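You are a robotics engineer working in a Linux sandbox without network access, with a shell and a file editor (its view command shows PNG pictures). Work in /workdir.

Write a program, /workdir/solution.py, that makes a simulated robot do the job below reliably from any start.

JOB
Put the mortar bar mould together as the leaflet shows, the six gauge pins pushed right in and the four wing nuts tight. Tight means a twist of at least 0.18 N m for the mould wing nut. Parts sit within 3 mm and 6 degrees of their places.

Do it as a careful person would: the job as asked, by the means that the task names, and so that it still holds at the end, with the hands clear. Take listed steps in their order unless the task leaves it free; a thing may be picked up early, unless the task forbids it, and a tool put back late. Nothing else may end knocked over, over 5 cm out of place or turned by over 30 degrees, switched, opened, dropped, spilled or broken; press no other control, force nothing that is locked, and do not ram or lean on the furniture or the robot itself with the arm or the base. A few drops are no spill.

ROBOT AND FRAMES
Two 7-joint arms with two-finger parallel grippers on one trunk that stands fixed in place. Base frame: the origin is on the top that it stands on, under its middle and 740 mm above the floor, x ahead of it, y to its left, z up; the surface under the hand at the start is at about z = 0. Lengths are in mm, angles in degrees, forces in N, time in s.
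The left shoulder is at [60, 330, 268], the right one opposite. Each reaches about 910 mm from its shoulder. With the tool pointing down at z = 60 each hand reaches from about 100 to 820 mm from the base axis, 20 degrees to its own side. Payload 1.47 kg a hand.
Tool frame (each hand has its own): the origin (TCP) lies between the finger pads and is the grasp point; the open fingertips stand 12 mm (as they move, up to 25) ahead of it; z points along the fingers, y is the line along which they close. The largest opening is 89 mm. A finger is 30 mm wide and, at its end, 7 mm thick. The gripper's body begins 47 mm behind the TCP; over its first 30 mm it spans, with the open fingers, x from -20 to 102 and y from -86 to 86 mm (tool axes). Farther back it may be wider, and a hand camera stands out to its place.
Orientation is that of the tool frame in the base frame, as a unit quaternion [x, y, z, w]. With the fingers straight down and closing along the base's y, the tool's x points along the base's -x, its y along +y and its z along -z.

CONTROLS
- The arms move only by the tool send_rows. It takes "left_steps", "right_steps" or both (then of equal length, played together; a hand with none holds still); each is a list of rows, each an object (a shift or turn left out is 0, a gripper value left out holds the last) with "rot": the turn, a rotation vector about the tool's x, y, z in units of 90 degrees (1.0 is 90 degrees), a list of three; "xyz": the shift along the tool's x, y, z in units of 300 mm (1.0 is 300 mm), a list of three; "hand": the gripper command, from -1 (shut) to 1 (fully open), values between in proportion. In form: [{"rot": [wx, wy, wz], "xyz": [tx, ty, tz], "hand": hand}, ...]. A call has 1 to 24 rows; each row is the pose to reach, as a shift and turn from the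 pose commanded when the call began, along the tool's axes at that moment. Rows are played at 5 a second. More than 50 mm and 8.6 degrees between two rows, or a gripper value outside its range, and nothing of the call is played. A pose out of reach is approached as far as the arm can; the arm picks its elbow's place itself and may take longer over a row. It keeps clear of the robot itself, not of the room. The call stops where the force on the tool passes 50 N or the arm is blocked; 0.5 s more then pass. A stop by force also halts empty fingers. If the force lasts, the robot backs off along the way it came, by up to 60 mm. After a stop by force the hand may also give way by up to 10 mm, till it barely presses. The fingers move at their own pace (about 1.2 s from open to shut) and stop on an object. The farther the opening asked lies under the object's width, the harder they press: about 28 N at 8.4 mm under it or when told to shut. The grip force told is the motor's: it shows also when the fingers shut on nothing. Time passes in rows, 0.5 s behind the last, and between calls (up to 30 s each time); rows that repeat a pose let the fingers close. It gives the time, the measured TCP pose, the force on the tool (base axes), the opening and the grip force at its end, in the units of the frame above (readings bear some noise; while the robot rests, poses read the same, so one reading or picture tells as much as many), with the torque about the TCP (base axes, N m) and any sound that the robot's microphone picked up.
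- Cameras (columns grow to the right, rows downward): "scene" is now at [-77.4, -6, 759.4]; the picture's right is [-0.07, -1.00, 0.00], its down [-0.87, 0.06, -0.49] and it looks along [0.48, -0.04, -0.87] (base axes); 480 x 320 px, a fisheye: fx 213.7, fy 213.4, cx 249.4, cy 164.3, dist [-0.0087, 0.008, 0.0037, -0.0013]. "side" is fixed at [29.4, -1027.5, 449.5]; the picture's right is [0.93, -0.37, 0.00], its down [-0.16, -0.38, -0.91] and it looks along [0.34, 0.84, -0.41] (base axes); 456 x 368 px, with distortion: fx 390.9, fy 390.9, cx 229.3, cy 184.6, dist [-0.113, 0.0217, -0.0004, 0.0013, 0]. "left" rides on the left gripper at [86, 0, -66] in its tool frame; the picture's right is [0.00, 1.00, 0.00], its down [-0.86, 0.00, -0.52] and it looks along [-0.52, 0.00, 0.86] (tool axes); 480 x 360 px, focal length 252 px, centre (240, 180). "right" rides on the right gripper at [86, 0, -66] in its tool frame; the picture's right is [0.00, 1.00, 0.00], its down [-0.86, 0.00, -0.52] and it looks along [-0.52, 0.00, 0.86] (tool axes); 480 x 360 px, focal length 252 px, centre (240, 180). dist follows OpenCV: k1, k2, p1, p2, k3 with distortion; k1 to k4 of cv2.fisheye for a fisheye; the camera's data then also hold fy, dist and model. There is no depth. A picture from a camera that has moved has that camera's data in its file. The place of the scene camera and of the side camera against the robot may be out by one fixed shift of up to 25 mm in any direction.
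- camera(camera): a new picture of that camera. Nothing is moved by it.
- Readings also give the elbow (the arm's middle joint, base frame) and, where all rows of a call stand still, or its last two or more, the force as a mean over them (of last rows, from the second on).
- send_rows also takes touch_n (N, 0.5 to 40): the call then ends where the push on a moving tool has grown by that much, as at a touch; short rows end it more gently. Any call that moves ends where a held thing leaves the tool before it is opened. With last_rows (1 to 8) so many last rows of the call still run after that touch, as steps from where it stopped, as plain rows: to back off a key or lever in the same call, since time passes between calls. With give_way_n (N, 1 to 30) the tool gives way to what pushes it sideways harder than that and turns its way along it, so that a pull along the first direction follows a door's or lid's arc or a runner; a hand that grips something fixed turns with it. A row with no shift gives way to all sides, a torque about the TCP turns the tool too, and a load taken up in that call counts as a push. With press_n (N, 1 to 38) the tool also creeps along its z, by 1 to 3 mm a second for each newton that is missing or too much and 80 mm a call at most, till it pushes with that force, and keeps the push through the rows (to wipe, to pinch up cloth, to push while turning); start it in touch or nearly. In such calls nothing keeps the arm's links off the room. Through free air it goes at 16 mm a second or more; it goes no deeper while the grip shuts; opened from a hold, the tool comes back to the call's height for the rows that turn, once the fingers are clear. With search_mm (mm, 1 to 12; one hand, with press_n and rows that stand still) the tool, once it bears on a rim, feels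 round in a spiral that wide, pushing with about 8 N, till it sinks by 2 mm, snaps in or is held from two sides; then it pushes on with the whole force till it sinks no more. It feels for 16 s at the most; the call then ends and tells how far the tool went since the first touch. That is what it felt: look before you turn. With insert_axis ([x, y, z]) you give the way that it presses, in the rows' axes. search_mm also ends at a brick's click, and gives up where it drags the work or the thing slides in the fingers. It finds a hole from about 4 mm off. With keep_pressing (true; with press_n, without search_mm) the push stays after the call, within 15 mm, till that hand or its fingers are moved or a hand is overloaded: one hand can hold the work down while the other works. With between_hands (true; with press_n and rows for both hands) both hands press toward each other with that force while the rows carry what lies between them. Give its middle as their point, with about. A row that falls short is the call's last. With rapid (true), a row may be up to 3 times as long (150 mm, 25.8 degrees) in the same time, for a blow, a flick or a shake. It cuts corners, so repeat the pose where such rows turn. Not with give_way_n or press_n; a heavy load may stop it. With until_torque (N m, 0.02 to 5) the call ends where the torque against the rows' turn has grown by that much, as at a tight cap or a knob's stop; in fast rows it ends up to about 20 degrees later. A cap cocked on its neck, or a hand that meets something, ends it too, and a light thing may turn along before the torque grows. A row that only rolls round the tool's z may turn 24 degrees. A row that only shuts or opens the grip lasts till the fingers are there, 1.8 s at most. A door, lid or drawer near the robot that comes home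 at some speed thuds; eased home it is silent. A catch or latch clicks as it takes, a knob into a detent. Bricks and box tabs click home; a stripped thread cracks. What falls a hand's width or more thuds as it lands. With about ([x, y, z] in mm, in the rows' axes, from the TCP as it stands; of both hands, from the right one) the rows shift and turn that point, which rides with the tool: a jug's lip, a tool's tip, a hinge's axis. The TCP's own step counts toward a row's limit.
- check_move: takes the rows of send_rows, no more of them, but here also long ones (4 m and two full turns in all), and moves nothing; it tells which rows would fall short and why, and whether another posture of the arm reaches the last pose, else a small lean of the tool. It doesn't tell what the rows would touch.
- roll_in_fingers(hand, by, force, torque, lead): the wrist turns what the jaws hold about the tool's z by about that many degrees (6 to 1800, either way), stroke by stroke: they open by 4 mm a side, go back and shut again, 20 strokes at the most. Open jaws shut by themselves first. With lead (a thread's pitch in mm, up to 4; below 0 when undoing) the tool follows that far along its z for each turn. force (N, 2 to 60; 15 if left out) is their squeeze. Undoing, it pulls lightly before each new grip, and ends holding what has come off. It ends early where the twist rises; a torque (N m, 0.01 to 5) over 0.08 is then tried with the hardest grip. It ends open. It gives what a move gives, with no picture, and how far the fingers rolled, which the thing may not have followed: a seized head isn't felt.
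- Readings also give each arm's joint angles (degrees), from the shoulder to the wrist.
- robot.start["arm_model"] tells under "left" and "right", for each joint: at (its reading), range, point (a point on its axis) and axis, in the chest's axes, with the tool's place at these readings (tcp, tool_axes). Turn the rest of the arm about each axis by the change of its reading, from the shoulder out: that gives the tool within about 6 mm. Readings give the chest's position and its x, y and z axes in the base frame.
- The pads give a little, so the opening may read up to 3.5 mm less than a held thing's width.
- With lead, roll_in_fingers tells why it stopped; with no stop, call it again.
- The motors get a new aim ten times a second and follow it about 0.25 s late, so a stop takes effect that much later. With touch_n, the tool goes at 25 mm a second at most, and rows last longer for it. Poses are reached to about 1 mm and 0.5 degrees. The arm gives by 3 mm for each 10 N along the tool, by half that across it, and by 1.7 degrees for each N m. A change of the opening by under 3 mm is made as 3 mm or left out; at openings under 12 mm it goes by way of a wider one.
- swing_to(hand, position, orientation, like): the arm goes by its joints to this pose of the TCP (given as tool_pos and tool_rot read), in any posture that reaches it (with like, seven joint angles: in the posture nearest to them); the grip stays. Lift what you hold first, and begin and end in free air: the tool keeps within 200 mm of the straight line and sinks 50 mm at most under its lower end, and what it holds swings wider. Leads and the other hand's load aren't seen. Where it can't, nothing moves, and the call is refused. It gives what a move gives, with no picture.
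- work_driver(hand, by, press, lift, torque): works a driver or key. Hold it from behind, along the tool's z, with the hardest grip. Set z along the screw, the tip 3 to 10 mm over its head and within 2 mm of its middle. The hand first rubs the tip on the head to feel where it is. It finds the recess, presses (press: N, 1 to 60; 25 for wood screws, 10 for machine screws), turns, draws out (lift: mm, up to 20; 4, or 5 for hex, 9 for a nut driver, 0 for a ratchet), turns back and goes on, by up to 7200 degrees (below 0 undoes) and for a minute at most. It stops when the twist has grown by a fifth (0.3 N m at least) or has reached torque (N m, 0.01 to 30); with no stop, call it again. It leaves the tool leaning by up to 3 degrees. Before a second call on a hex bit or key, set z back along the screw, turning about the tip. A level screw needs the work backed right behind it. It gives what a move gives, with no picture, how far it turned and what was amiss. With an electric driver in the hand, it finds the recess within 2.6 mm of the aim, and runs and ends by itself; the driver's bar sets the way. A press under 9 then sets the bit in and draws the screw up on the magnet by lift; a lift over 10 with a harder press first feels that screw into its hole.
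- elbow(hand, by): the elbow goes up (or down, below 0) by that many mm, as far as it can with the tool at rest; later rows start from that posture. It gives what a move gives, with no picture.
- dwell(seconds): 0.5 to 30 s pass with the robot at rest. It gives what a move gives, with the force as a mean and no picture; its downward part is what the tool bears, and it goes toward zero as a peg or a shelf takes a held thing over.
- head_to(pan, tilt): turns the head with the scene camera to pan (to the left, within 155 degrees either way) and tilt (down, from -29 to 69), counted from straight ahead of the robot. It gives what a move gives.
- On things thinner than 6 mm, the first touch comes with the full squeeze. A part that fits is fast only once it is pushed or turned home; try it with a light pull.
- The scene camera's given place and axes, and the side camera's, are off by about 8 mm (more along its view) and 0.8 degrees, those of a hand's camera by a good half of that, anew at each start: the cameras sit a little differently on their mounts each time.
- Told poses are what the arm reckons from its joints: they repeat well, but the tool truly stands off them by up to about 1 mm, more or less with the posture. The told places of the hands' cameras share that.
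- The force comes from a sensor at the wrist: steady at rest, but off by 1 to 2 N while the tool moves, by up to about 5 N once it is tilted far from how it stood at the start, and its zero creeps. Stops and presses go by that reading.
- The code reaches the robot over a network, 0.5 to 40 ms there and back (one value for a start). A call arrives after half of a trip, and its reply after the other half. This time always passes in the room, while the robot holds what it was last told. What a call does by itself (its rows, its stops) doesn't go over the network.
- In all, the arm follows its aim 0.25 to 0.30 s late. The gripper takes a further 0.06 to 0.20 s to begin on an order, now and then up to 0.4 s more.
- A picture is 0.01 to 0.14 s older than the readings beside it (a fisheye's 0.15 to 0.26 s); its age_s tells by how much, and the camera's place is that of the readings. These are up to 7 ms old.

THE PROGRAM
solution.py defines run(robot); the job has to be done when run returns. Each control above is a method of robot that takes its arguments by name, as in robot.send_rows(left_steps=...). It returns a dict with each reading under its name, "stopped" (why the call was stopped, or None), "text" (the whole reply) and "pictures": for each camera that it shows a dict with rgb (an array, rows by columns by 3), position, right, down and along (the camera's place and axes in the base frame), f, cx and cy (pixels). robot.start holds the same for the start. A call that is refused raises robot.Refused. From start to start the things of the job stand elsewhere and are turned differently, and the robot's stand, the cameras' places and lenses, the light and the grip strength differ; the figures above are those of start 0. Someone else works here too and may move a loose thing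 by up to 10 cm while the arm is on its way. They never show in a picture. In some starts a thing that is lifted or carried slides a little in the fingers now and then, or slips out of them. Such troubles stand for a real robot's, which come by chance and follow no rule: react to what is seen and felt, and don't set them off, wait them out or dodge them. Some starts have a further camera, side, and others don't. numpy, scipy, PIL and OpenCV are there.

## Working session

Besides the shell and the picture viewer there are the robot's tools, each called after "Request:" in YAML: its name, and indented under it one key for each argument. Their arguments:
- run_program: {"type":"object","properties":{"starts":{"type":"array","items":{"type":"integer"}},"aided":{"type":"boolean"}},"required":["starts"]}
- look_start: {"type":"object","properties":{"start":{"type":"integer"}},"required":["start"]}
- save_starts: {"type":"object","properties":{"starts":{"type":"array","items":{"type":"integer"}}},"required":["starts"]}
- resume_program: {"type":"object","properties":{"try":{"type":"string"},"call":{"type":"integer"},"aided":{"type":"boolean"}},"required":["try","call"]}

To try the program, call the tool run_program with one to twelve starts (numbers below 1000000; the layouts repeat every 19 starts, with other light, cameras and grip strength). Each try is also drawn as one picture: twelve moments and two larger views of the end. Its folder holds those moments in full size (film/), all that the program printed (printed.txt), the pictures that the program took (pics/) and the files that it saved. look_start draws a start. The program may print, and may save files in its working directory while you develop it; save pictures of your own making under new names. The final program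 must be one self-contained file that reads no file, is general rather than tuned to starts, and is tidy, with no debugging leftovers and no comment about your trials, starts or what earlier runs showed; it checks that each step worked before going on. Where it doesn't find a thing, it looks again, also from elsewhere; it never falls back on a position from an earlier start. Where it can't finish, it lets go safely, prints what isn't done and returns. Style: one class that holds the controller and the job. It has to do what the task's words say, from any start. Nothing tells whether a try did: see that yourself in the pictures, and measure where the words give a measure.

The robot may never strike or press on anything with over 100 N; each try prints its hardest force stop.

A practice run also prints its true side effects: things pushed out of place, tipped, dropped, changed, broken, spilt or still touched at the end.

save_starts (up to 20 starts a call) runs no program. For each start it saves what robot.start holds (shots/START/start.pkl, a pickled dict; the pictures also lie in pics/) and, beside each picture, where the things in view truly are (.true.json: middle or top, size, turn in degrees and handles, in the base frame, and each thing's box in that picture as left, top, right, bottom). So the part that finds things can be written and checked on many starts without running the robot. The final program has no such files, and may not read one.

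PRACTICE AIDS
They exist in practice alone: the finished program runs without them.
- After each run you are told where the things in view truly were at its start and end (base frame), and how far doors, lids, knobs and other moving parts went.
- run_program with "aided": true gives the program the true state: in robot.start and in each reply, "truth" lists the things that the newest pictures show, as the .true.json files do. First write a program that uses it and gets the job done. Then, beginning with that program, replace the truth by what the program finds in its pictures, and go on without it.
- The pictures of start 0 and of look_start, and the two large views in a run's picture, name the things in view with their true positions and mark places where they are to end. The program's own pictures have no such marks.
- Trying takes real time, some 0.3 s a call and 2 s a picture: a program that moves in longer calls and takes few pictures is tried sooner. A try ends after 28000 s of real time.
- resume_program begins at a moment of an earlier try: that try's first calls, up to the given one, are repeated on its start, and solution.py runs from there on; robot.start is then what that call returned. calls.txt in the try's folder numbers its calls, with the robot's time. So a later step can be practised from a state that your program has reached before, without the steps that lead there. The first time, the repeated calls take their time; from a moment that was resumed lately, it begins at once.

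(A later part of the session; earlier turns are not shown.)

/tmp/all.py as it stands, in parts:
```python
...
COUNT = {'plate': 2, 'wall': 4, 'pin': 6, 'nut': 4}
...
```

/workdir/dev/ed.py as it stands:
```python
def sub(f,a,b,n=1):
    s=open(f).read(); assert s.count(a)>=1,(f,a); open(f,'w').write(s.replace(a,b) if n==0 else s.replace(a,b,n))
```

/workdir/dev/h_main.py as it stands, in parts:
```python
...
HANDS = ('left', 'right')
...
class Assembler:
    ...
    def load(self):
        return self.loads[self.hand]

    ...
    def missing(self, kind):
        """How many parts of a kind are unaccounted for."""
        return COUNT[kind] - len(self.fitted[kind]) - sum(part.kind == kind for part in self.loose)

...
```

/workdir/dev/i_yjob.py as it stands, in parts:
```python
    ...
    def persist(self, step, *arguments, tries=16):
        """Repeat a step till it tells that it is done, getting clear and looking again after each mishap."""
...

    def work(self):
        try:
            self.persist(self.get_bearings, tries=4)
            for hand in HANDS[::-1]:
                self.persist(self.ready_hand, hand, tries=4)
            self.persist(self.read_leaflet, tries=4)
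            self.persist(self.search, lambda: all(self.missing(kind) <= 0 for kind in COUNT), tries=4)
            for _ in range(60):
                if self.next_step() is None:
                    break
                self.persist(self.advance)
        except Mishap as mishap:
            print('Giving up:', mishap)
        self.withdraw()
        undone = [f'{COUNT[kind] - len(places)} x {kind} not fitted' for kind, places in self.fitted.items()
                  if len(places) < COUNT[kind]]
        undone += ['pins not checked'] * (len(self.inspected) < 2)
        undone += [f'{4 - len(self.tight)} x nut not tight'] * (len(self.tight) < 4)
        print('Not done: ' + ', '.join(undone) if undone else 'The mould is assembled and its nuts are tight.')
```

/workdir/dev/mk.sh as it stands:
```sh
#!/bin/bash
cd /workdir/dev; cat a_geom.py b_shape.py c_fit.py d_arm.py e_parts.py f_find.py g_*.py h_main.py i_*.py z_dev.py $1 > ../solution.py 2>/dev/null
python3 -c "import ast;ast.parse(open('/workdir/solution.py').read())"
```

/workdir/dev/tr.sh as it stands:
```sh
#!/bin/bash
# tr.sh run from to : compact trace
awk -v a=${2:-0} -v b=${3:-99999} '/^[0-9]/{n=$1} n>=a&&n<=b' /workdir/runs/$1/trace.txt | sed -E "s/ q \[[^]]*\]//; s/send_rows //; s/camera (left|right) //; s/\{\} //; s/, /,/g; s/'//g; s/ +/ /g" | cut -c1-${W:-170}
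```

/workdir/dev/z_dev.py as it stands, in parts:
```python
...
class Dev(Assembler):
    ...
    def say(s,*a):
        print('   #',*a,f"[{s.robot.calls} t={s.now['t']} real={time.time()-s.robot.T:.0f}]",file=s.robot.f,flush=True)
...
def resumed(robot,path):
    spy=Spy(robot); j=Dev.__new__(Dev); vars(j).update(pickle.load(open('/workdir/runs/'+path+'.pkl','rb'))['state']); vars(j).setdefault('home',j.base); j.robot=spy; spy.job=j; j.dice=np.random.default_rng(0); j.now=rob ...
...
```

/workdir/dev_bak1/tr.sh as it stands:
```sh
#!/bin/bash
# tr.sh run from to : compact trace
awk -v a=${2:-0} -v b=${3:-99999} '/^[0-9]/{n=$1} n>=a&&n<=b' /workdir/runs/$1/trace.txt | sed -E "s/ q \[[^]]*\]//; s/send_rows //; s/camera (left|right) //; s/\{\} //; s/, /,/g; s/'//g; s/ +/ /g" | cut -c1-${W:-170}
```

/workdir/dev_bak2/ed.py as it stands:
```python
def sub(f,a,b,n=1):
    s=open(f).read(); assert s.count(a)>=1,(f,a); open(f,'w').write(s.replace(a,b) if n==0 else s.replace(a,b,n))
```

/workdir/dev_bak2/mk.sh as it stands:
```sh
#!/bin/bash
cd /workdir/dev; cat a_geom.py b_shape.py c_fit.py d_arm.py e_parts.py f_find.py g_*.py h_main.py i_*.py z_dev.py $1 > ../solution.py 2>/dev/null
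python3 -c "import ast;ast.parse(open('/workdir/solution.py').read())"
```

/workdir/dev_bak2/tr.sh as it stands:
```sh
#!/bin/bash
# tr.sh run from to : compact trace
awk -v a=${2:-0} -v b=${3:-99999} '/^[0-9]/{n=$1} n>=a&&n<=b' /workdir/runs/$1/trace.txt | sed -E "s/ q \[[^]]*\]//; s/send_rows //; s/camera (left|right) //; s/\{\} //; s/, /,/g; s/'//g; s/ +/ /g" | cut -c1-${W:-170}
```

```bash
cd /workdir/dev; cat r8.py; grep -n "# STEP\|# PICK\|MISHAP" ../runs/030_start10/trace.txt | sed -n 20,30p; W=150 ./tr.sh 030_start10 395 425; echo; grep "MISHAP\|STEP tight" ../runs/030_start5/trace.txt | head -4;  grep -n camera ../runs/030_start5/trace.txt | tail -3; tail -3 ../runs/030_start5/calls.txt | cut -c1-150; tail -4 ../runs/030_start5/trace.txt | cut -c1-150
```

```text
def run(robot):
    "feel gently where the room's walls are"
    spy=Spy(robot); j=Dev(spy); spy.job=j
    LF=pickle.load(open('/workdir/dev/leaflets.pkl','rb'))[0]@shift(x=10); j.leaflet=LF
    for h in HANDS: j.hand=h; j.park()
    for hand,way,spots in (('left',turn(y=90),[(140,y,z) for y,z in((380,200),(380,380),(380,480),(380,600),(380,750),(480,750),(280,750))]),('right',turn(x=90),[(-200,-620,z) for z in(200,500,800)])):
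        j.use(hand); j.jaws(0)
        for s in spots:
            poses=np.array([LF@shift(*s)@way@turn(z=a) for a in range(0,360,30)])
            c,q=j.stations(hand,poses[:,None],hand_spheres(0),[]); c=c+j.effort(hand,q)
            if not np.isfinite(c.min()): print('cannot',s); continue
            try: j.travel(q[c.argmin()],poses[c.argmin()])
            except Mishap as m: print(m); continue
            P=j.aim; st=j.glide(P@shift(z=170),step=8,touch_n=4)
            print(hand,s,carry(inv(LF)@j.tool(),(0,0,fingertip(0))).round(),(st or '')[:70]); j.glide(P,step=20)
463:   # STEP fit_next ('pin',) True 584.9
464:   # PICK right pin [390.   7.   7.] 0 32 True 2.6
495:   # STEP fit_next ('pin',) True 631.0
496:   # PICK left pin [360. 478.   7.] 0 32 True 21.3
520:   # STEP fit_next ('pin',) False 665.5
521:   # PICK right pin [278. -37.   7.] -15 32 True 4.5
552:   # STEP fit_next ('pin',) True 712.3
553:   # PICK left pin [594. 437.   7.] 0 24 True 23.4
579:   # STEP fit_next ('pin',) False 771.2
580:   # PICK left pin [362. -77.   7.] 0 32 True 20.4
601:   # STEP fit_next ('pin',) False 821.9
395 left 1 t 664.3 [289.6,-54.2,26.2] F [-0.2,-0.5,0.3] T [0.07,-0.02,0.0] w 32.4 0.0 
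396 left 3 t 665.5 [288.9,-52.9,125.6] F [-0.4,-0.5,0.0] T [0.07,-0.05,0.0] w 32.4 0.0 
 # STEP fit_next (pin,) False 665.5
 # PICK right pin [278. -37. 7.] -15 32 True 4.5
397 swing_to left 0 t 668.2 [501.8,75.7,428.9] F [-0.1,-0.9,0.2] T [0.13,-0.01,0.03] w 32.4 0.0 
398 swing_to left 0 t 670.5 [406.4,328.9,664.2] F [-0.6,-1.0,0.1] T [0.1,-0.03,0.02] w 32.4 0.1 
399 right 1 t 672.8 [407.1,-331.1,664.9] F [0.0,0.8,0.2] T [-0.17,0.01,-0.05] w 51.7 0.1 
400 swing_to right 0 t 674.5 [485.0,-138.4,419.6] F [0.0,1.4,0.5] T [-0.21,-0.03,-0.04] w 51.7 0.1 
401 swing_to right 0 t 676.3 [287.5,-54.0,129.5] F [0.1,0.6,0.4] T [-0.15,-0.02,-0.02] w 51.7 0.1 
402 v096 [pick_up,grasp,locate]
403 right 1 t 677.8 [288.0,-53.9,128.9] F [0.1,1.1,0.3] T [-0.19,0.0,-0.03] w 32.4 0.2 
404 right 4 t 679.1 [289.6,-54.0,69.3] F [0.1,1.0,0.3] T [-0.17,0.0,-0.03] w 32.4 0.1 
405 v097 [pick_up,pick_up,grasp]
406 right 1 t 680.1 [289.6,-53.7,60.7] F [0.1,1.2,0.4] T [-0.19,0.02,-0.03] w 32.4 0.0 
407 right 7 {touch_n: 6} t 682.0 [289.5,-53.6,29.0] F [0.1,0.9,0.3] T [-0.15,0.01,-0.02] w 32.4 0.1 
408 right 1 t 683.4 [289.4,-53.7,28.9] F [0.2,0.9,0.3] T [-0.16,0.01,-0.02] w 16.0 27.3 
409 right 7 t 685.3 [289.7,-54.1,128.9] F [-0.1,0.9,-0.4] T [-0.18,-0.01,-0.03] w 16.0 27.6 
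410 v098 [fit_next,pick_up,pick_up]
 # load pin 0.73 134 [-0.3 -0.1 0. -1.1 0.2 -0.1] err[0.3 0.3 0.5] yaw0.2 tilt0
411 swing_to right 0 t 688.3 [199.5,244.9,125.2] F [0.0,1.0,0.1] T [-0.19,-0.02,0.04] w 16.0 27.4 
412 v099 [advance,fit_next,deliver]
 # load pin 0.73 132 [-0.4 -0. -0. 0.2 0. -0.1] err[-0.1 -0.1 0.8] yaw-0.3 tilt1
 # mould 0.69 287 [-1.08 0.39 0.14 -0.14 -0.11 0.03 -0.04 0. 0. 0. ] err[ -0.3 0.2 -33.1] yaw-0.2 tilt0
413 right 5 t 690.0 [152.5,237.7,84.9] F [0.0,1.1,0.2] T [-0.2,-0.03,0.04] w 16.0 27.9 
414 right 3 t 691.2 [150.4,238.3,53.2] F [0.3,0.8,0.3] T [-0.15,0.01,0.02] w 16.0 28.0 
415 right 3 t 692.3 [153.9,239.2,52.6] F [0.0,1.0,0.2] T [-0.18,-0.03,0.03] w 16.0 27.6 
416 right 24 {touch_n: 8} t 697.7 [158.5,239.5,52.9] F [-0.5,1.5,1.2] T [-0.21,-0.04,0.04] w 16.0 27.3 
417 right 24 {touch_n: 6} t 703.0 [178.8,241.7,53.1] F [-0.3,1.2,0.4] T [-0.2,-0.02,0.03] w 16.0 28.0 
418 right 1 t 704.1 [178.8,241.8,53.1] F [-0.1,1.0,0.4] T [-0.18,-0.04,0.02] w 32.4 0.1 
419 right 3 t 705.3 [156.1,239.0,52.7] F [-0.1,0.9,0.5] T [-0.18,-0.05,0.02] w 32.4 0.1 
420 right 1 t 706.6 [156.2,239.0,52.7] F [0.0,0.9,0.4] T [-0.18,-0.03,0.02] w 0.0 22.9 
421 right 15 {touch_n: 7} t 710.2 [167.8,240.8,53.8] F [-3.9,0.8,2.8] T [-0.21,-0.03,0.03] w 0.0 22.5 
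422 right 2 t 711.1 [156.8,239.0,53.0] F [0.1,1.1,0.4] T [-0.19,-0.02,0.03] w 0.0 22.4 
423 right 3 t 712.3 [156.6,238.6,132.2] F [0.0,1.0,-0.1] T [-0.18,-0.02,0.03] w 0.0 22.1 
 # STEP fit_next (pin,) True 712.3
 # PICK left pin [594. 437. 7.] 0 24 True 23.4
424 swing_to right 0 t 714.7 [436.3,60.0,464.0] F [0.0,1.0,0.3] T [-0.21,-0.01,-0.03] w 0.0 22.8 
425 swing_to right 0 t 716.1 [405.7,-330.6,664.5] F [-0.3,0.6,0.0] T [-0.12,-0.05,-0.02] w 0.0 21.9 

   # MISHAP Mishap('the wall did not go in') ['fit_next', 'deliver', 'lower_bar']
   # MISHAP Mishap('a move was cut short: out of reach') ['fit_next', 'deliver', 'start_nut', 'feel_in', 'line_up', 'move']
   # MISHAP Mishap('a move was cut short: out of reach') ['fit_next', 'deliver', 'start_nut', 'feel_in', 'line_up', 'move']
   # MISHAP Mishap('a move was cut short: out of reach') ['fit_next', 'deliver', 'start_nut', 'feel_in', 'line_up', 'move']
982:742 camera right v149 ['advance', 'advance', 'tighten']
988:746 camera left v150 ['advance', 'advance', 'tighten']
1050:806 camera left v151 ['advance', 'advance', 'tighten']
805 1389.0 s camera
806 1392.3 s swing_to
807 1394.4 s swing_to
   # MISHAP Mishap('no room to turn the nut') ['tighten', 'plan_turning']
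807 swing_to left 0 {} t 1392.3 [481.3, 395.1, 399.3] F [0.0, 0.0, -0.1] T [0.02, 0.0, 0.0] w 48.0 0.0 q [48, -16, -51, 99, -5, 89, -49]  
808 swing_to left 0 {} t 1394.4 [407.0, 330.1, 664.5] F [-0.2, -0.3, -0.1] T [0.07, -0.02, 0.0] w 48.0 0.1 q [75, 0, -75, 38, 0, 125, -48]  
   # end [808 t=1394.4 real=2384]
```

```bash
cd /workdir/dev; python3 - <<'E'
from ed import sub
sub('i_yjob.py','''    def work(self):
        try:
            self.persist(self.get_bearings, tries=4)
            for hand in HANDS[::-1]:
                self.persist(self.ready_hand, hand, tries=4)
            self.persist(self.read_leaflet, tries=4)
            self.persist(self.search, lambda: all(self.missing(kind) <= 0 for kind in COUNT), tries=4)
''','''    def survey(self):
        self.persist(self.get_bearings, tries=4)
        for hand in HANDS[::-1]:
            self.persist(self.ready_hand, hand, tries=4)
        self.persist(self.read_leaflet, tries=4)
        self.persist(self.search, lambda: all(self.missing(kind) <= 0 for kind in COUNT), tries=4)

    def work(self):
        try:
            self.survey()
''')
E
cat > res.sh <<'E'
#!/bin/bash
# res.sh RUN/vNNN [max steps] : program that goes on from that picture's state
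cat > /tmp/rr.py <<F
def run(robot):
    j=resumed(robot,'$1'); j.survey=lambda:None; adv=j.advance; n=[0]
    def advance():
        n[0]+=1
        if n[0]>${2:-999}: raise SystemExit
        return adv()
    j.advance=advance
    ${3:-pass}
    try: j.work()
    except SystemExit: pass
    j.say('end')
F
/workdir/dev/mk.sh /tmp/rr.py
python3 -c "
import pickle;d=pickle.load(open('/workdir/runs/$1.pkl','rb'));t=d['state']['now']['t'];print('spy call',d['call'],'t',t)
print([l for l in open('/workdir/runs/$1'[:-4]+'calls.txt') if 'camera' in l and abs(float(l.split()[1])-t)<1.5])"
E
chmod +x res.sh; ./res.sh 030_start10/v099
```

```text
spy call 412 t 688.3
['412 688.3 s camera\n']
```

Request:
resume_program:
  try: "030_start10"
  call: 412
  aided: true

```text
start 10: the program ran to its end; ended at 1203 s after 185 calls; force stops 0; side effects: none; picture: runs/032_start10/film.png
truly, at the start (base frame, mm): mould base middle [286.0, 255.0, 33.0], turned 7.0 degrees; end plate middle [202.0, 490.0, 20.0], turned -22.0 degrees; gauge pin middle [444.0, 374.0, 7.0], turned -139.0 degrees; gauge pin middle [362.0, 478.0, 7.0], turned 144.0 degrees; gauge pin middle [597.0, 435.0, 7.0], turned -157.0 degrees; mould wall middle [474.0, 621.0, 20.0], turned 49.0 degrees; mould wall middle [333.0, 622.0, 20.0], turned -92.0 degrees; end plate middle [377.0, 84.0, 20.0], turned -97.0 degrees; gauge pin middle [311.0, -35.0, 7.0], turned 90.0 degrees; gauge pin middle [387.0, -67.0, 7.0], turned 87.0 degrees; gauge pin middle [390.0, 8.0, 7.0], turned -28.0 degrees; mould wall middle [187.0, -137.0, 20.0], turned 82.0 degrees; mould wall middle [464.0, -213.0, 20.0], turned -58.0 degrees; mould wing nut middle [443.0, 247.0, 6.0], turned 144.0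 degrees; mould wing nut middle [480.0, 323.0, 11.0], turned -36.0 degrees; mould wing nut middle [507.0, 123.0, 11.0], turned -97.0 degrees
truly, at the end (base frame, mm): mould base middle [288.0, 235.0, 33.0], turned 0.0 degrees; end plate middle [202.0, 235.0, 32.0], turned 0.0 degrees; gauge pin middle [376.0, 287.0, 32.0], turned -180.0 degrees; gauge pin middle [199.0, 235.0, 32.0], turned 1.0 degrees; gauge pin middle [597.0, 435.0, 7.0], turned -157.0 degrees; mould wall middle [288.0, 211.0, 32.0], turned 0.0 degrees; mould wall middle [287.0, 261.0, 32.0], turned -180.0 degrees; end plate middle [374.0, 237.0, 32.0], turned -180.0 degrees; gauge pin middle [377.0, 237.0, 32.0], turned -179.0 degrees; gauge pin middle [378.0, 187.0, 32.0], turned -178.0 degrees; gauge pin middle [199.0, 185.0, 32.0], turned 0.0 degrees; mould wall middle [287.0, 311.0, 32.0], turned -180.0 degrees; mould wall middle [289.0, 161.0, 32.0], turned 0.0 degrees; mould wing nut middle [443.0, 247.0, 6.0], turned 144.0 degrees; mould wing nut middle [480.0, 323.0, 11.0], turned -36.0 degrees; mould wing nut middle [507.0, 123.0, 11.0], turned -97.0 degrees
Giving up: advance did not succeed
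Not done: 1 x pin not fitted, 4 x nut not fitted, pins not checked, 4 x nut not tight
```

```bash
cd /workdir/dev; W=175 ./tr.sh 032_start10 14 110 | grep -v "^[0-9]* \(left\|right\) 1 t"
```

```text
15 swing_to right 0 t 731.9 [291.7,230.8,150.0] F [0.0,0.8,0.4] T [-0.15,-0.04,0.02] w 36.0 0.0 
16 v002 [advance,fit_next,make_room]
 # mould 0.86 557 [ 0.5 -0.58 -0.16 0.26 -0.27 0.3 0.01 -0.13 0.33 0.1 ] err[ 0.2 -0.3 -32.7] yaw-0.3 tilt0
17 right 5 t 733.8 [289.5,229.8,84.8] F [-0.1,1.0,0.5] T [-0.19,-0.05,0.03] w 36.0 0.1 
18 right 8 {touch_n: 6} t 735.9 [290.3,230.0,50.4] F [0.0,1.0,0.6] T [-0.19,-0.04,0.02] w 36.0 0.0 
20 right 21 {touch_n: 40} t 740.8 [290.3,228.7,50.7] F [0.6,1.7,0.5] T [-0.22,-0.03,0.03] w 10.1 28.4 stopped in row 15 (right hand): the force on the tool changed by as much 
22 right 7 t 744.1 [289.9,229.7,150.7] F [0.0,1.3,0.6] T [-0.22,-0.04,0.04] w 35.6 0.0 
 # STEP fit_next (pin,) False 744.1
23 swing_to right 0 t 745.7 [240.6,182.3,238.8] F [-0.3,0.7,0.2] T [-0.15,-0.02,-0.05] w 35.6 0.0 
25 v003 [persist,find_mould,look_at]
 # mould 0.15 931 [ 1.4 -6.21 0.09 0.02 0.01 -0.03 0.01 -0.01 -0.09 -0.02] err[ 26.8 -38.1 -33. ] yaw-0.2 tilt0
 # mould 0.86 887 [ 0.4 1.6 0.19 -0.19 0.23 0.35 0.02 -0.32 0.39 0.02] err[ -0.1 -0.5 -33.2] yaw-0.1 tilt0
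 # mould 0.83 918 [ 5.24 1.32 3.16 -0.18 0.26 0.33 -0.01 -0.31 0.33 0.03] err[ -0.1 -0.4 -33.2] yaw-0.1 tilt0
 # mould 0.86 912 [-4.42 2.42 -2.8 -0.18 0.23 0.33 0.02 -0.31 0.4 0.01] err[ -0.1 -0.5 -33.2] yaw-0.1 tilt0
 # mould 0.25 896 [ 0.94 -0.39 1.97 -0.09 0.05 0.15 -0.02 0.06 0.13 -0.02] err[ -4.3 -2.5 -33.1] yaw-4.3 tilt0
 # SLIDE right [ 21. -34.] -16 [25 t=746.4 real=139]
26 swing_to right 0 t 767.6 [291.7,230.5,150.1] F [-0.2,1.0,0.9] T [-0.19,-0.06,0.01] w 35.6 0.1 
27 v004 [advance,fit_next,make_room]
 # mould 0.84 554 [-0.46 -0.19 -0.06 -0.05 0.2 0.26 0.05 -0.24 0.22 0.04] err[ -0.5 -0.7 -33. ] yaw-0.2 tilt0
28 right 5 t 769.5 [290.1,229.7,84.7] F [-0.1,1.0,0.6] T [-0.18,-0.05,0.03] w 35.6 0.1 
29 right 8 {touch_n: 6} t 771.6 [290.3,229.5,49.9] F [0.0,1.3,0.7] T [-0.22,-0.05,0.04] w 35.6 0.1 
31 right 19 {touch_n: 40} t 776.8 [289.8,224.1,50.1] F [2.0,3.2,0.8] T [-0.37,-0.13,0.8] w 13.7 28.0 stopped in row 16 (right hand): the force on the tool changed by as much a
33 right 7 t 780.1 [289.3,222.8,151.7] F [-0.2,1.2,0.8] T [-0.2,-0.08,0.02] w 36.0 0.0 
 # STEP fit_next (pin,) False 780.1
34 swing_to right 0 t 781.3 [299.2,223.5,251.6] F [0.1,1.1,0.6] T [-0.21,0.0,-0.05] w 36.0 0.1 
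36 v005 [persist,find_mould,look_at]
 # mould 0.13 887 [-2.88 2.21 0.51 -0.03 0.01 0.01 -0.01 0.01 0.03 0. ] err[ 21.2 -24.4 -33. ] yaw-14.8 tilt0
 # mould 0.62 872 [ 2.68 -1.95 0.18 -0.35 -0.01 0.22 0.02 -0.17 0.21 0.05] err[ 11.6 1.2 -33.4] yaw-0.1 tilt0
 # mould 0.63 889 [ 2.59 -2.08 -2.81 -0.35 -0.01 0.21 0.02 -0.18 0.21 0.05] err[ 11.6 1.2 -33.3] yaw-0.1 tilt0
 # mould 0.63 889 [ 3.01 3.18 3.17 -0.35 -0. 0.21 0.02 -0.15 0.21 0.06] err[ 11.6 1.2 -33.4] yaw-0.1 tilt0
 # mould 0.25 838 [ 0.91 1.92 -1.46 -0.02 0.04 0.01 0.01 0.02 0.02 -0. ] err[ 4.2 5. -33. ] yaw4.2 tilt0
 # SLIDE right [ 9. -29.] -15 [36 t=782.1 real=212]
37 swing_to right 0 t 803.9 [303.6,226.4,150.2] F [0.2,0.4,0.3] T [-0.1,-0.01,-0.01] w 36.0 0.0 
38 v006 [advance,fit_next,make_room]
 # mould 0.63 590 [-0.47 -0.05 0.04 -0.07 0.09 0.21 0.01 -0.12 0.24 0.05] err[ 11.1 1.1 -33.1] yaw-0.1 tilt0
39 right 5 t 805.7 [303.2,226.3,84.1] F [0.0,1.1,0.7] T [-0.2,-0.04,0.01] w 36.0 0.1 
40 right 8 {touch_n: 6} t 807.9 [303.1,226.1,49.3] F [0.2,1.4,0.9] T [-0.24,-0.02,0.03] w 36.0 0.1 
42 right 15 {touch_n: 40} t 812.7 [301.2,208.7,51.2] F [-2.9,22.4,0.8] T [-0.39,-0.13,1.03] w 14.4 27.8 
44 right 7 t 816.7 [309.4,197.5,149.2] F [0.0,1.4,0.6] T [-0.26,-0.04,0.04] w 36.0 0.0 
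 # STEP fit_next (pin,) False 816.7
45 swing_to right 0 t 818.1 [299.3,222.9,251.8] F [-0.1,1.3,0.8] T [-0.23,-0.01,-0.05] w 36.0 0.0 
47 v007 [persist,find_mould,look_at]
 # mould 0.16 905 [-1.28 1.49 0.29 0.02 0.01 -0.05 0. 0.02 -0.05 -0.01] err[ 20.7 -10.4 -33. ] yaw-10.0 tilt0
 # mould 0.62 911 [-0.51 2.16 0.86 -0.16 -0.07 -0.01 -0.02 -0.12 -0.06 0.09] err[ 11.2 0.1 -33.2] yaw-0.4 tilt0
 # mould 0.53 899 [ 0.84 -2.9 -2.16 -0.27 -0.05 0.13 0. -0.13 0.15 0.02] err[ 7.7 0.1 -33.3] yaw-0.5 tilt0
 # mould 0.47 929 [-0.53 2.05 3.32 -0.19 0.23 -0.05 -0.02 0.25 -0.15 -0.17] err[ 6.3 -0. -33.2] yaw-1.0 tilt0
 # mould 0.27 900 [ 0.2 -1.83 -0.12 0.08 -0.05 -0.04 -0.02 -0.08 -0.04 0.07] err[ 7.1 6.1 -32.9] yaw4.6 tilt0
 # SLIDE right [ 10. -12.] -10 [47 t=818.8 real=282]
48 swing_to right 0 t 838.6 [297.6,209.9,149.9] F [0.1,1.3,0.9] T [-0.24,0.01,-0.05] w 36.0 0.1 
49 v008 [advance,fit_next,make_room]
 # mould 0.55 608 [ 0.03 0.38 0.02 -0.37 -0.03 -0.04 -0.01 -0.11 -0.06 -0.01] err[ 11.2 0.5 -33.4] yaw-0.4 tilt0
 # MISHAP Mishap(the base is not where it was) [advance,fit_next,make_room,sight_mould]
50 swing_to right 0 t 840.4 [312.0,235.3,252.2] F [0.1,1.4,0.9] T [-0.25,-0.04,0.04] w 36.0 0.0 
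52 v009 [persist,find_mould,look_at]
 # mould 0.57 876 [ 0.08 0.35 0. -0.35 -0. 0.08 -0.01 -0.12 0.07 0.04] err[ 11.3 0.4 -33.3] yaw-0.4 tilt0
 # mould 0.75 943 [ 1.21 0.19 -0.01 0.19 -0.05 -1.13 -0.03 -0.13 -1.16 0.09] err[ -2.6 0.3 -32.8] yaw-0.5 tilt0
 # mould 0.87 935 [ 3.18 0.39 2.98 -0.41 -0.02 0.02 0.01 -0.15 0.11 0.08] err[ -0.6 0.3 -33.4] yaw-0.5 tilt0
 # mould 0.86 941 [ 3.19 0.05 -3. -0.41 -0.04 0.03 -0.01 -0.16 0.1 0.08] err[ -0.6 0.3 -33.4] yaw-0.4 tilt0
 # mould 0.30 948 [-0.02 0.42 2.5 -0.04 0.02 0.04 -0.02 0.03 0.07 0.02] err[ -3.8 0.5 -33. ] yaw-3.9 tilt0
 # SLIDE right [-21. 18.] -10 [52 t=841.1 real=315]
53 swing_to right 0 t 857.2 [290.8,260.3,150.1] F [0.0,1.4,1.1] T [-0.24,-0.07,0.02] w 36.0 0.1 
54 v010 [advance,fit_next,make_room]
 # mould 0.87 594 [-0.42 -0.06 0.02 -0.12 0.04 -0.07 -0.08 -0.25 0.01 0.11] err[ -1. 0.3 -33.1] yaw-0.4 tilt0
55 right 5 t 858.9 [289.0,260.0,84.1] F [0.1,1.2,1.1] T [-0.21,-0.04,0.03] w 36.0 0.2 
56 right 8 {touch_n: 6} t 861.1 [289.2,260.4,49.9] F [0.0,1.3,1.2] T [-0.21,-0.06,0.02] w 36.0 0.0 
58 right 12 {touch_n: 40} t 865.4 [289.6,261.4,49.8] F [12.2,-30.5,11.0] T [-0.65,0.01,1.2] w 14.8 27.3 
60 right 7 t 869.3 [272.7,277.0,149.1] F [0.1,1.3,0.7] T [-0.21,-0.04,0.02] w 35.6 0.0 
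 # STEP fit_next (pin,) False 869.3
61 swing_to right 0 t 872.6 [272.5,242.3,252.3] F [-0.2,1.3,0.4] T [-0.26,-0.05,-0.02] w 35.6 0.1 
63 v011 [persist,find_mould,look_at]
 # mould 0.15 895 [ 1.19 -0.24 1.1 -0.02 0.03 0.06 -0.02 0.05 0.05 0.01] err[-20.9 17.2 -33. ] yaw-9.2 tilt0
 # mould 0.89 840 [ 1.33 -2.34 0.87 -0.53 -0.21 -0.08 0.02 0.01 0.04 -0. ] err[ -0.7 0.3 -33.5] yaw-0.4 tilt0
 # mould 0.88 843 [ 1.45 2.59 -2.12 -0.53 -0.22 -0.08 0.01 0. 0.04 -0. ] err[ -0.7 0.3 -33.5] yaw-0.4 tilt0
 # mould 0.74 915 [ 4.64 -2.05 3.76 0.09 -0.19 -0.98 0.03 0.11 -1.01 -0.03] err[ -2.5 0.3 -32.9] yaw-0.5 tilt0
 # mould 0.25 867 [ 0.58 0.82 -1.43 -0.09 -0.07 0.09 0.02 -0.1 0.09 0.02] err[ -6.6 -1.5 -33.1] yaw3.3 tilt0
 # SLIDE right [-21. 18.] -10 [63 t=873.3 real=371]
64 swing_to right 0 t 885.6 [286.6,210.1,149.5] F [0.4,1.3,1.0] T [-0.25,0.07,-0.05] w 35.6 0.1 
65 v012 [advance,fit_next,make_room]
 # mould 0.84 590 [ 0.58 -0.13 0.06 -0.24 -0.3 0.01 -0.03 0.16 0.09 0.02] err[ -0.2 0.2 -33.2] yaw-0.4 tilt0
66 right 5 t 887.3 [286.3,210.6,85.2] F [0.1,1.5,1.1] T [-0.26,0.02,-0.06] w 35.6 0.0 
67 right 8 {touch_n: 6} t 889.5 [285.8,210.3,50.1] F [0.0,1.4,1.0] T [-0.24,0.0,-0.07] w 35.6 0.0 
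69 right 16 {touch_n: 40} t 894.6 [284.0,211.6,50.1] F [20.8,-28.4,10.7] T [0.04,0.23,1.13] w 15.7 28.5 
71 right 7 t 898.6 [259.3,228.4,149.8] F [0.0,1.7,0.8] T [-0.29,0.0,-0.07] w 36.0 0.0 
 # STEP fit_next (pin,) False 898.6
72 swing_to right 0 t 900.2 [337.3,212.4,239.2] F [0.1,1.8,1.1] T [-0.3,-0.08,0.08] w 36.0 0.1 
74 v013 [persist,find_mould,look_at]
 # mould 0.14 774 [ 1.62 -1.19 1.34 0.03 -0.02 0. -0. 0.02 -0.03 -0. ] err[-20.6 16.2 -33. ] yaw-9.0 tilt0
 # mould 0.89 811 [-3.9 -2.28 0.81 -0.4 -0.28 0.01 0.01 0.23 0.04 0.03] err[ -1. 0.4 -33.4] yaw-0.5 tilt0
 # mould 0.88 824 [ 0.98 -2.3 -2.19 -0.4 -0.29 0.01 0. 0.22 0.02 0.03] err[ -1. 0.4 -33.4] yaw-0.5 tilt0
 # mould 0.88 844 [-4.05 2.5 3.8 -0.39 -0.28 0. 0.01 0.24 0.04 0.04] err[ -1. 0.4 -33.4] yaw-0.5 tilt0
 # mould 0.41 855 [-0.01 -1.78 -4.19 -0.17 -0.27 0.04 0.09 -0.17 0.03 0.06] err[ 8.1 0.9 -33.2] yaw0.5 tilt0
 # SLIDE right [-21. 17.] -10 [74 t=901.0 real=425]
75 swing_to right 0 t 912.2 [285.8,210.1,150.5] F [-0.2,1.5,1.2] T [-0.26,-0.02,-0.06] w 36.0 0.1 
76 v014 [advance,fit_next,make_room]
 # mould 0.85 596 [ 0.4 0.15 0.06 -0.46 -0.19 0.16 -0.01 0.32 0.2 -0.05] err[ -0.6 0.5 -33.5] yaw-0.4 tilt0
77 right 5 t 914.0 [286.3,209.7,84.3] F [0.2,1.4,1.0] T [-0.25,0.03,-0.06] w 36.0 0.1 
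78 right 7 {touch_n: 6} t 915.9 [285.9,210.5,48.8] F [0.1,1.3,1.0] T [-0.23,0.01,-0.05] w 36.0 0.1 
80 right 16 {touch_n: 40} t 921.2 [284.8,211.6,48.7] F [20.6,-28.0,10.9] T [0.14,0.16,1.14] w 15.7 27.7 
82 right 7 t 925.1 [260.5,228.4,148.9] F [0.1,1.6,1.0] T [-0.28,0.01,-0.07] w 36.0 0.1 
 # STEP fit_next (pin,) False 925.1
83 swing_to right 0 t 927.2 [267.3,241.3,252.1] F [-0.7,1.1,0.9] T [-0.24,-0.13,-0.06] w 36.0 0.0 
85 v015 [persist,find_mould,look_at]
 # mould 0.12 804 [ 1.23 0.29 1.03 0.03 0.03 0.02 -0. 0.03 0.01 -0.01] err[-20.8 17.7 -33. ] yaw-9.3 tilt0
 # mould 0.89 790 [ 1.11 -2.27 0.86 -0.23 -0.24 -0. 0.03 0.13 0.04 0.01] err[ -1. 0.4 -33.2] yaw-0.4 tilt0
 # mould 0.89 806 [ 5.97 -2.56 -2.14 -0.23 -0.24 0.01 0.03 0.13 0.03 0. ] err[ -1. 0.4 -33.2] yaw-0.4 tilt0
 # mould 0.87 823 [ 6.2 -1.92 3.85 -0.23 -0.24 0.01 0.04 0.13 0.03 0.01] err[ -1. 0.4 -33.2] yaw-0.5 tilt0
 # mould 0.27 770 [ 1.89 1.12 -0.7 -0.15 -0.04 0.09 0.02 -0.06 0.08 0.01] err[ -5.3 -1.1 -33.1] yaw4.0 tilt0
 # SLIDE right [-21. 17.] -10 [85 t=927.9 real=484]
86 swing_to right 0 t 939.8 [285.4,210.4,149.9] F [0.1,1.8,1.2] T [-0.31,0.02,-0.08] w 36.0 0.1 
87 v016 [advance,fit_next,make_room]
 # mould 0.85 597 [ 1.03 0.44 -0.05 -0.06 -0.19 0.1 -0.05 0.33 0.16 -0.04] err[ 0. 0.8 -33.1] yaw-0.5 tilt0
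88 right 5 t 941.5 [287.6,210.9,85.0] F [0.1,1.3,1.1] T [-0.23,0.02,-0.06] w 36.0 0.0 
89 right 8 {touch_n: 6} t 943.6 [286.7,211.0,50.3] F [0.1,1.3,1.0] T [-0.24,0.01,-0.07] w 36.0 0.2 
91 right 16 {touch_n: 40} t 948.9 [285.8,211.8,50.3] F [22.1,-28.9,10.7] T [0.1,0.09,1.14] w 15.7 27.2 
93 right 7 t 953.2 [259.9,228.3,150.8] F [0.0,1.5,1.0] T [-0.25,0.02,-0.07] w 36.0 0.1 
 # STEP fit_next (pin,) False 953.2
94 swing_to right 0 t 954.7 [272.6,243.2,252.2] F [0.1,1.6,1.2] T [-0.29,-0.05,0.0] w 36.0 0.0 
96 v017 [persist,find_mould,look_at]
 # mould 0.15 891 [ 1.49 -0.18 0.82 0.01 -0. 0.02 -0. 0.04 0.02 -0. ] err[-19.6 17.2 -33. ] yaw-9.5 tilt0
 # mould 0.86 841 [ 1.31 -2.22 0.82 -0.47 -0.21 -0.09 0.02 -0.02 0.05 -0.01] err[ 0.2 0.4 -33.5] yaw-0.5 tilt0
 # mould 0.84 860 [ 1.2 -2.28 -2.17 -0.47 -0.21 -0.09 0.02 -0.03 0.04 -0.01] err[ 0.2 0.4 -33.5] yaw-0.5 tilt0
 # mould 0.75 901 [ 5.87 -1.88 3.65 -0.29 -0.05 -0.21 -0.13 0.12 -0.23 0.02] err[ -0.3 0.4 -33.3] yaw-0.7 tilt0
 # mould 0.26 865 [ 0.24 1.04 -1.57 -0. -0.1 -0.02 0.04 -0.11 -0.01 0.03] err[ -5.9 -1.3 -33. ] yaw3.1 tilt0
 # SLIDE right [-21. 17.] -10 [96 t=955.4 real=544]
97 swing_to right 0 t 968.3 [291.9,210.5,149.7] F [0.0,1.7,1.2] T [-0.28,-0.06,0.03] w 36.0 0.0 
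98 v018 [advance,fit_next,make_room]
 # mould 0.85 596 [-0.3 -0.19 -0.1 -0.09 -0.23 -0.02 -0.03 0.05 0.12 0.05] err[ -0.1 0.2 -33.1] yaw-0.6 tilt0
99 right 5 t 970.0 [289.6,210.3,85.2] F [0.0,1.6,1.3] T [-0.26,-0.06,0.03] w 36.0 0.0 
100 right 8 {touch_n: 6} t 972.2 [289.5,210.0,49.7] F [0.1,1.5,1.0] T [-0.24,-0.05,0.02] w 36.0 0.0 
102 right 16 {touch_n: 40} t 977.5 [287.7,210.8,49.7] F [20.9,-24.8,7.7] T [-0.68,-0.3,1.18] w 14.8 27.7 
104 right 7 t 981.5 [264.3,227.2,149.5] F [0.0,1.2,1.0] T [-0.22,-0.05,0.02] w 35.6 0.1 
 # STEP fit_next (pin,) False 981.5
105 swing_to right 0 t 984.2 [267.4,165.2,298.7] F [-0.2,1.6,0.9] T [-0.31,-0.05,-0.03] w 35.6 0.2 
107 v019 [persist,find_mould,look_at]
 # mould 0.15 837 [ 0.54 -1.07 1.08 -0. 0.02 -0. -0.01 -0.03 -0.04 -0.01] err[-20.7 16.5 -33. ] yaw-9.2 tilt0
 # mould 0.87 869 [ 0.93 -1.97 0.78 -0.25 -0.18 0.12 0.01 0.18 0.1 -0.02] err[ -0.1 0.7 -33.2] yaw-0.5 tilt0
 # mould 0.87 868 [ 6.05 2.72 -2.2 -0.24 -0.2 0.13 0.01 0.18 0.09 -0.03] err[ -0.1 0.7 -33.2] yaw-0.5 tilt0
 # mould 0.81 936 [ 5.64 3.32 3.76 -0.2 -0.17 0.07 -0. 0.21 0.04 -0.02] err[ -0.2 0.6 -33.2] yaw-0.5 tilt0
 # mould 0.35 890 [ 2.96 1.77 -2.77 -0.06 -0.06 0.11 0.04 -0.1 0.02 -0.02] err[ -3.3 -0.3 -33.1] yaw1.9 tilt0
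 # SLIDE right [-21. 17.] -10 [107 t=985.0 real=607]
108 swing_to right 0 t 998.3 [291.1,210.9,150.4] F [0.2,1.6,1.2] T [-0.26,-0.05,0.02] w 35.6 0.1 
109 v020 [advance,fit_next,make_room]
 # mould 0.85 603 [-0.07 -0.3 0.01 0. -0.21 -0.08 -0.03 0.23 0.05 0.02] err[ -0.2 0.4 -33. ] yaw-0.5 tilt0
110 right 5 t 1000.0 [289.9,210.6,84.0] F [0.0,1.2,1.1] T [-0.21,-0.06,0.01] w 35.6 0.1 
```

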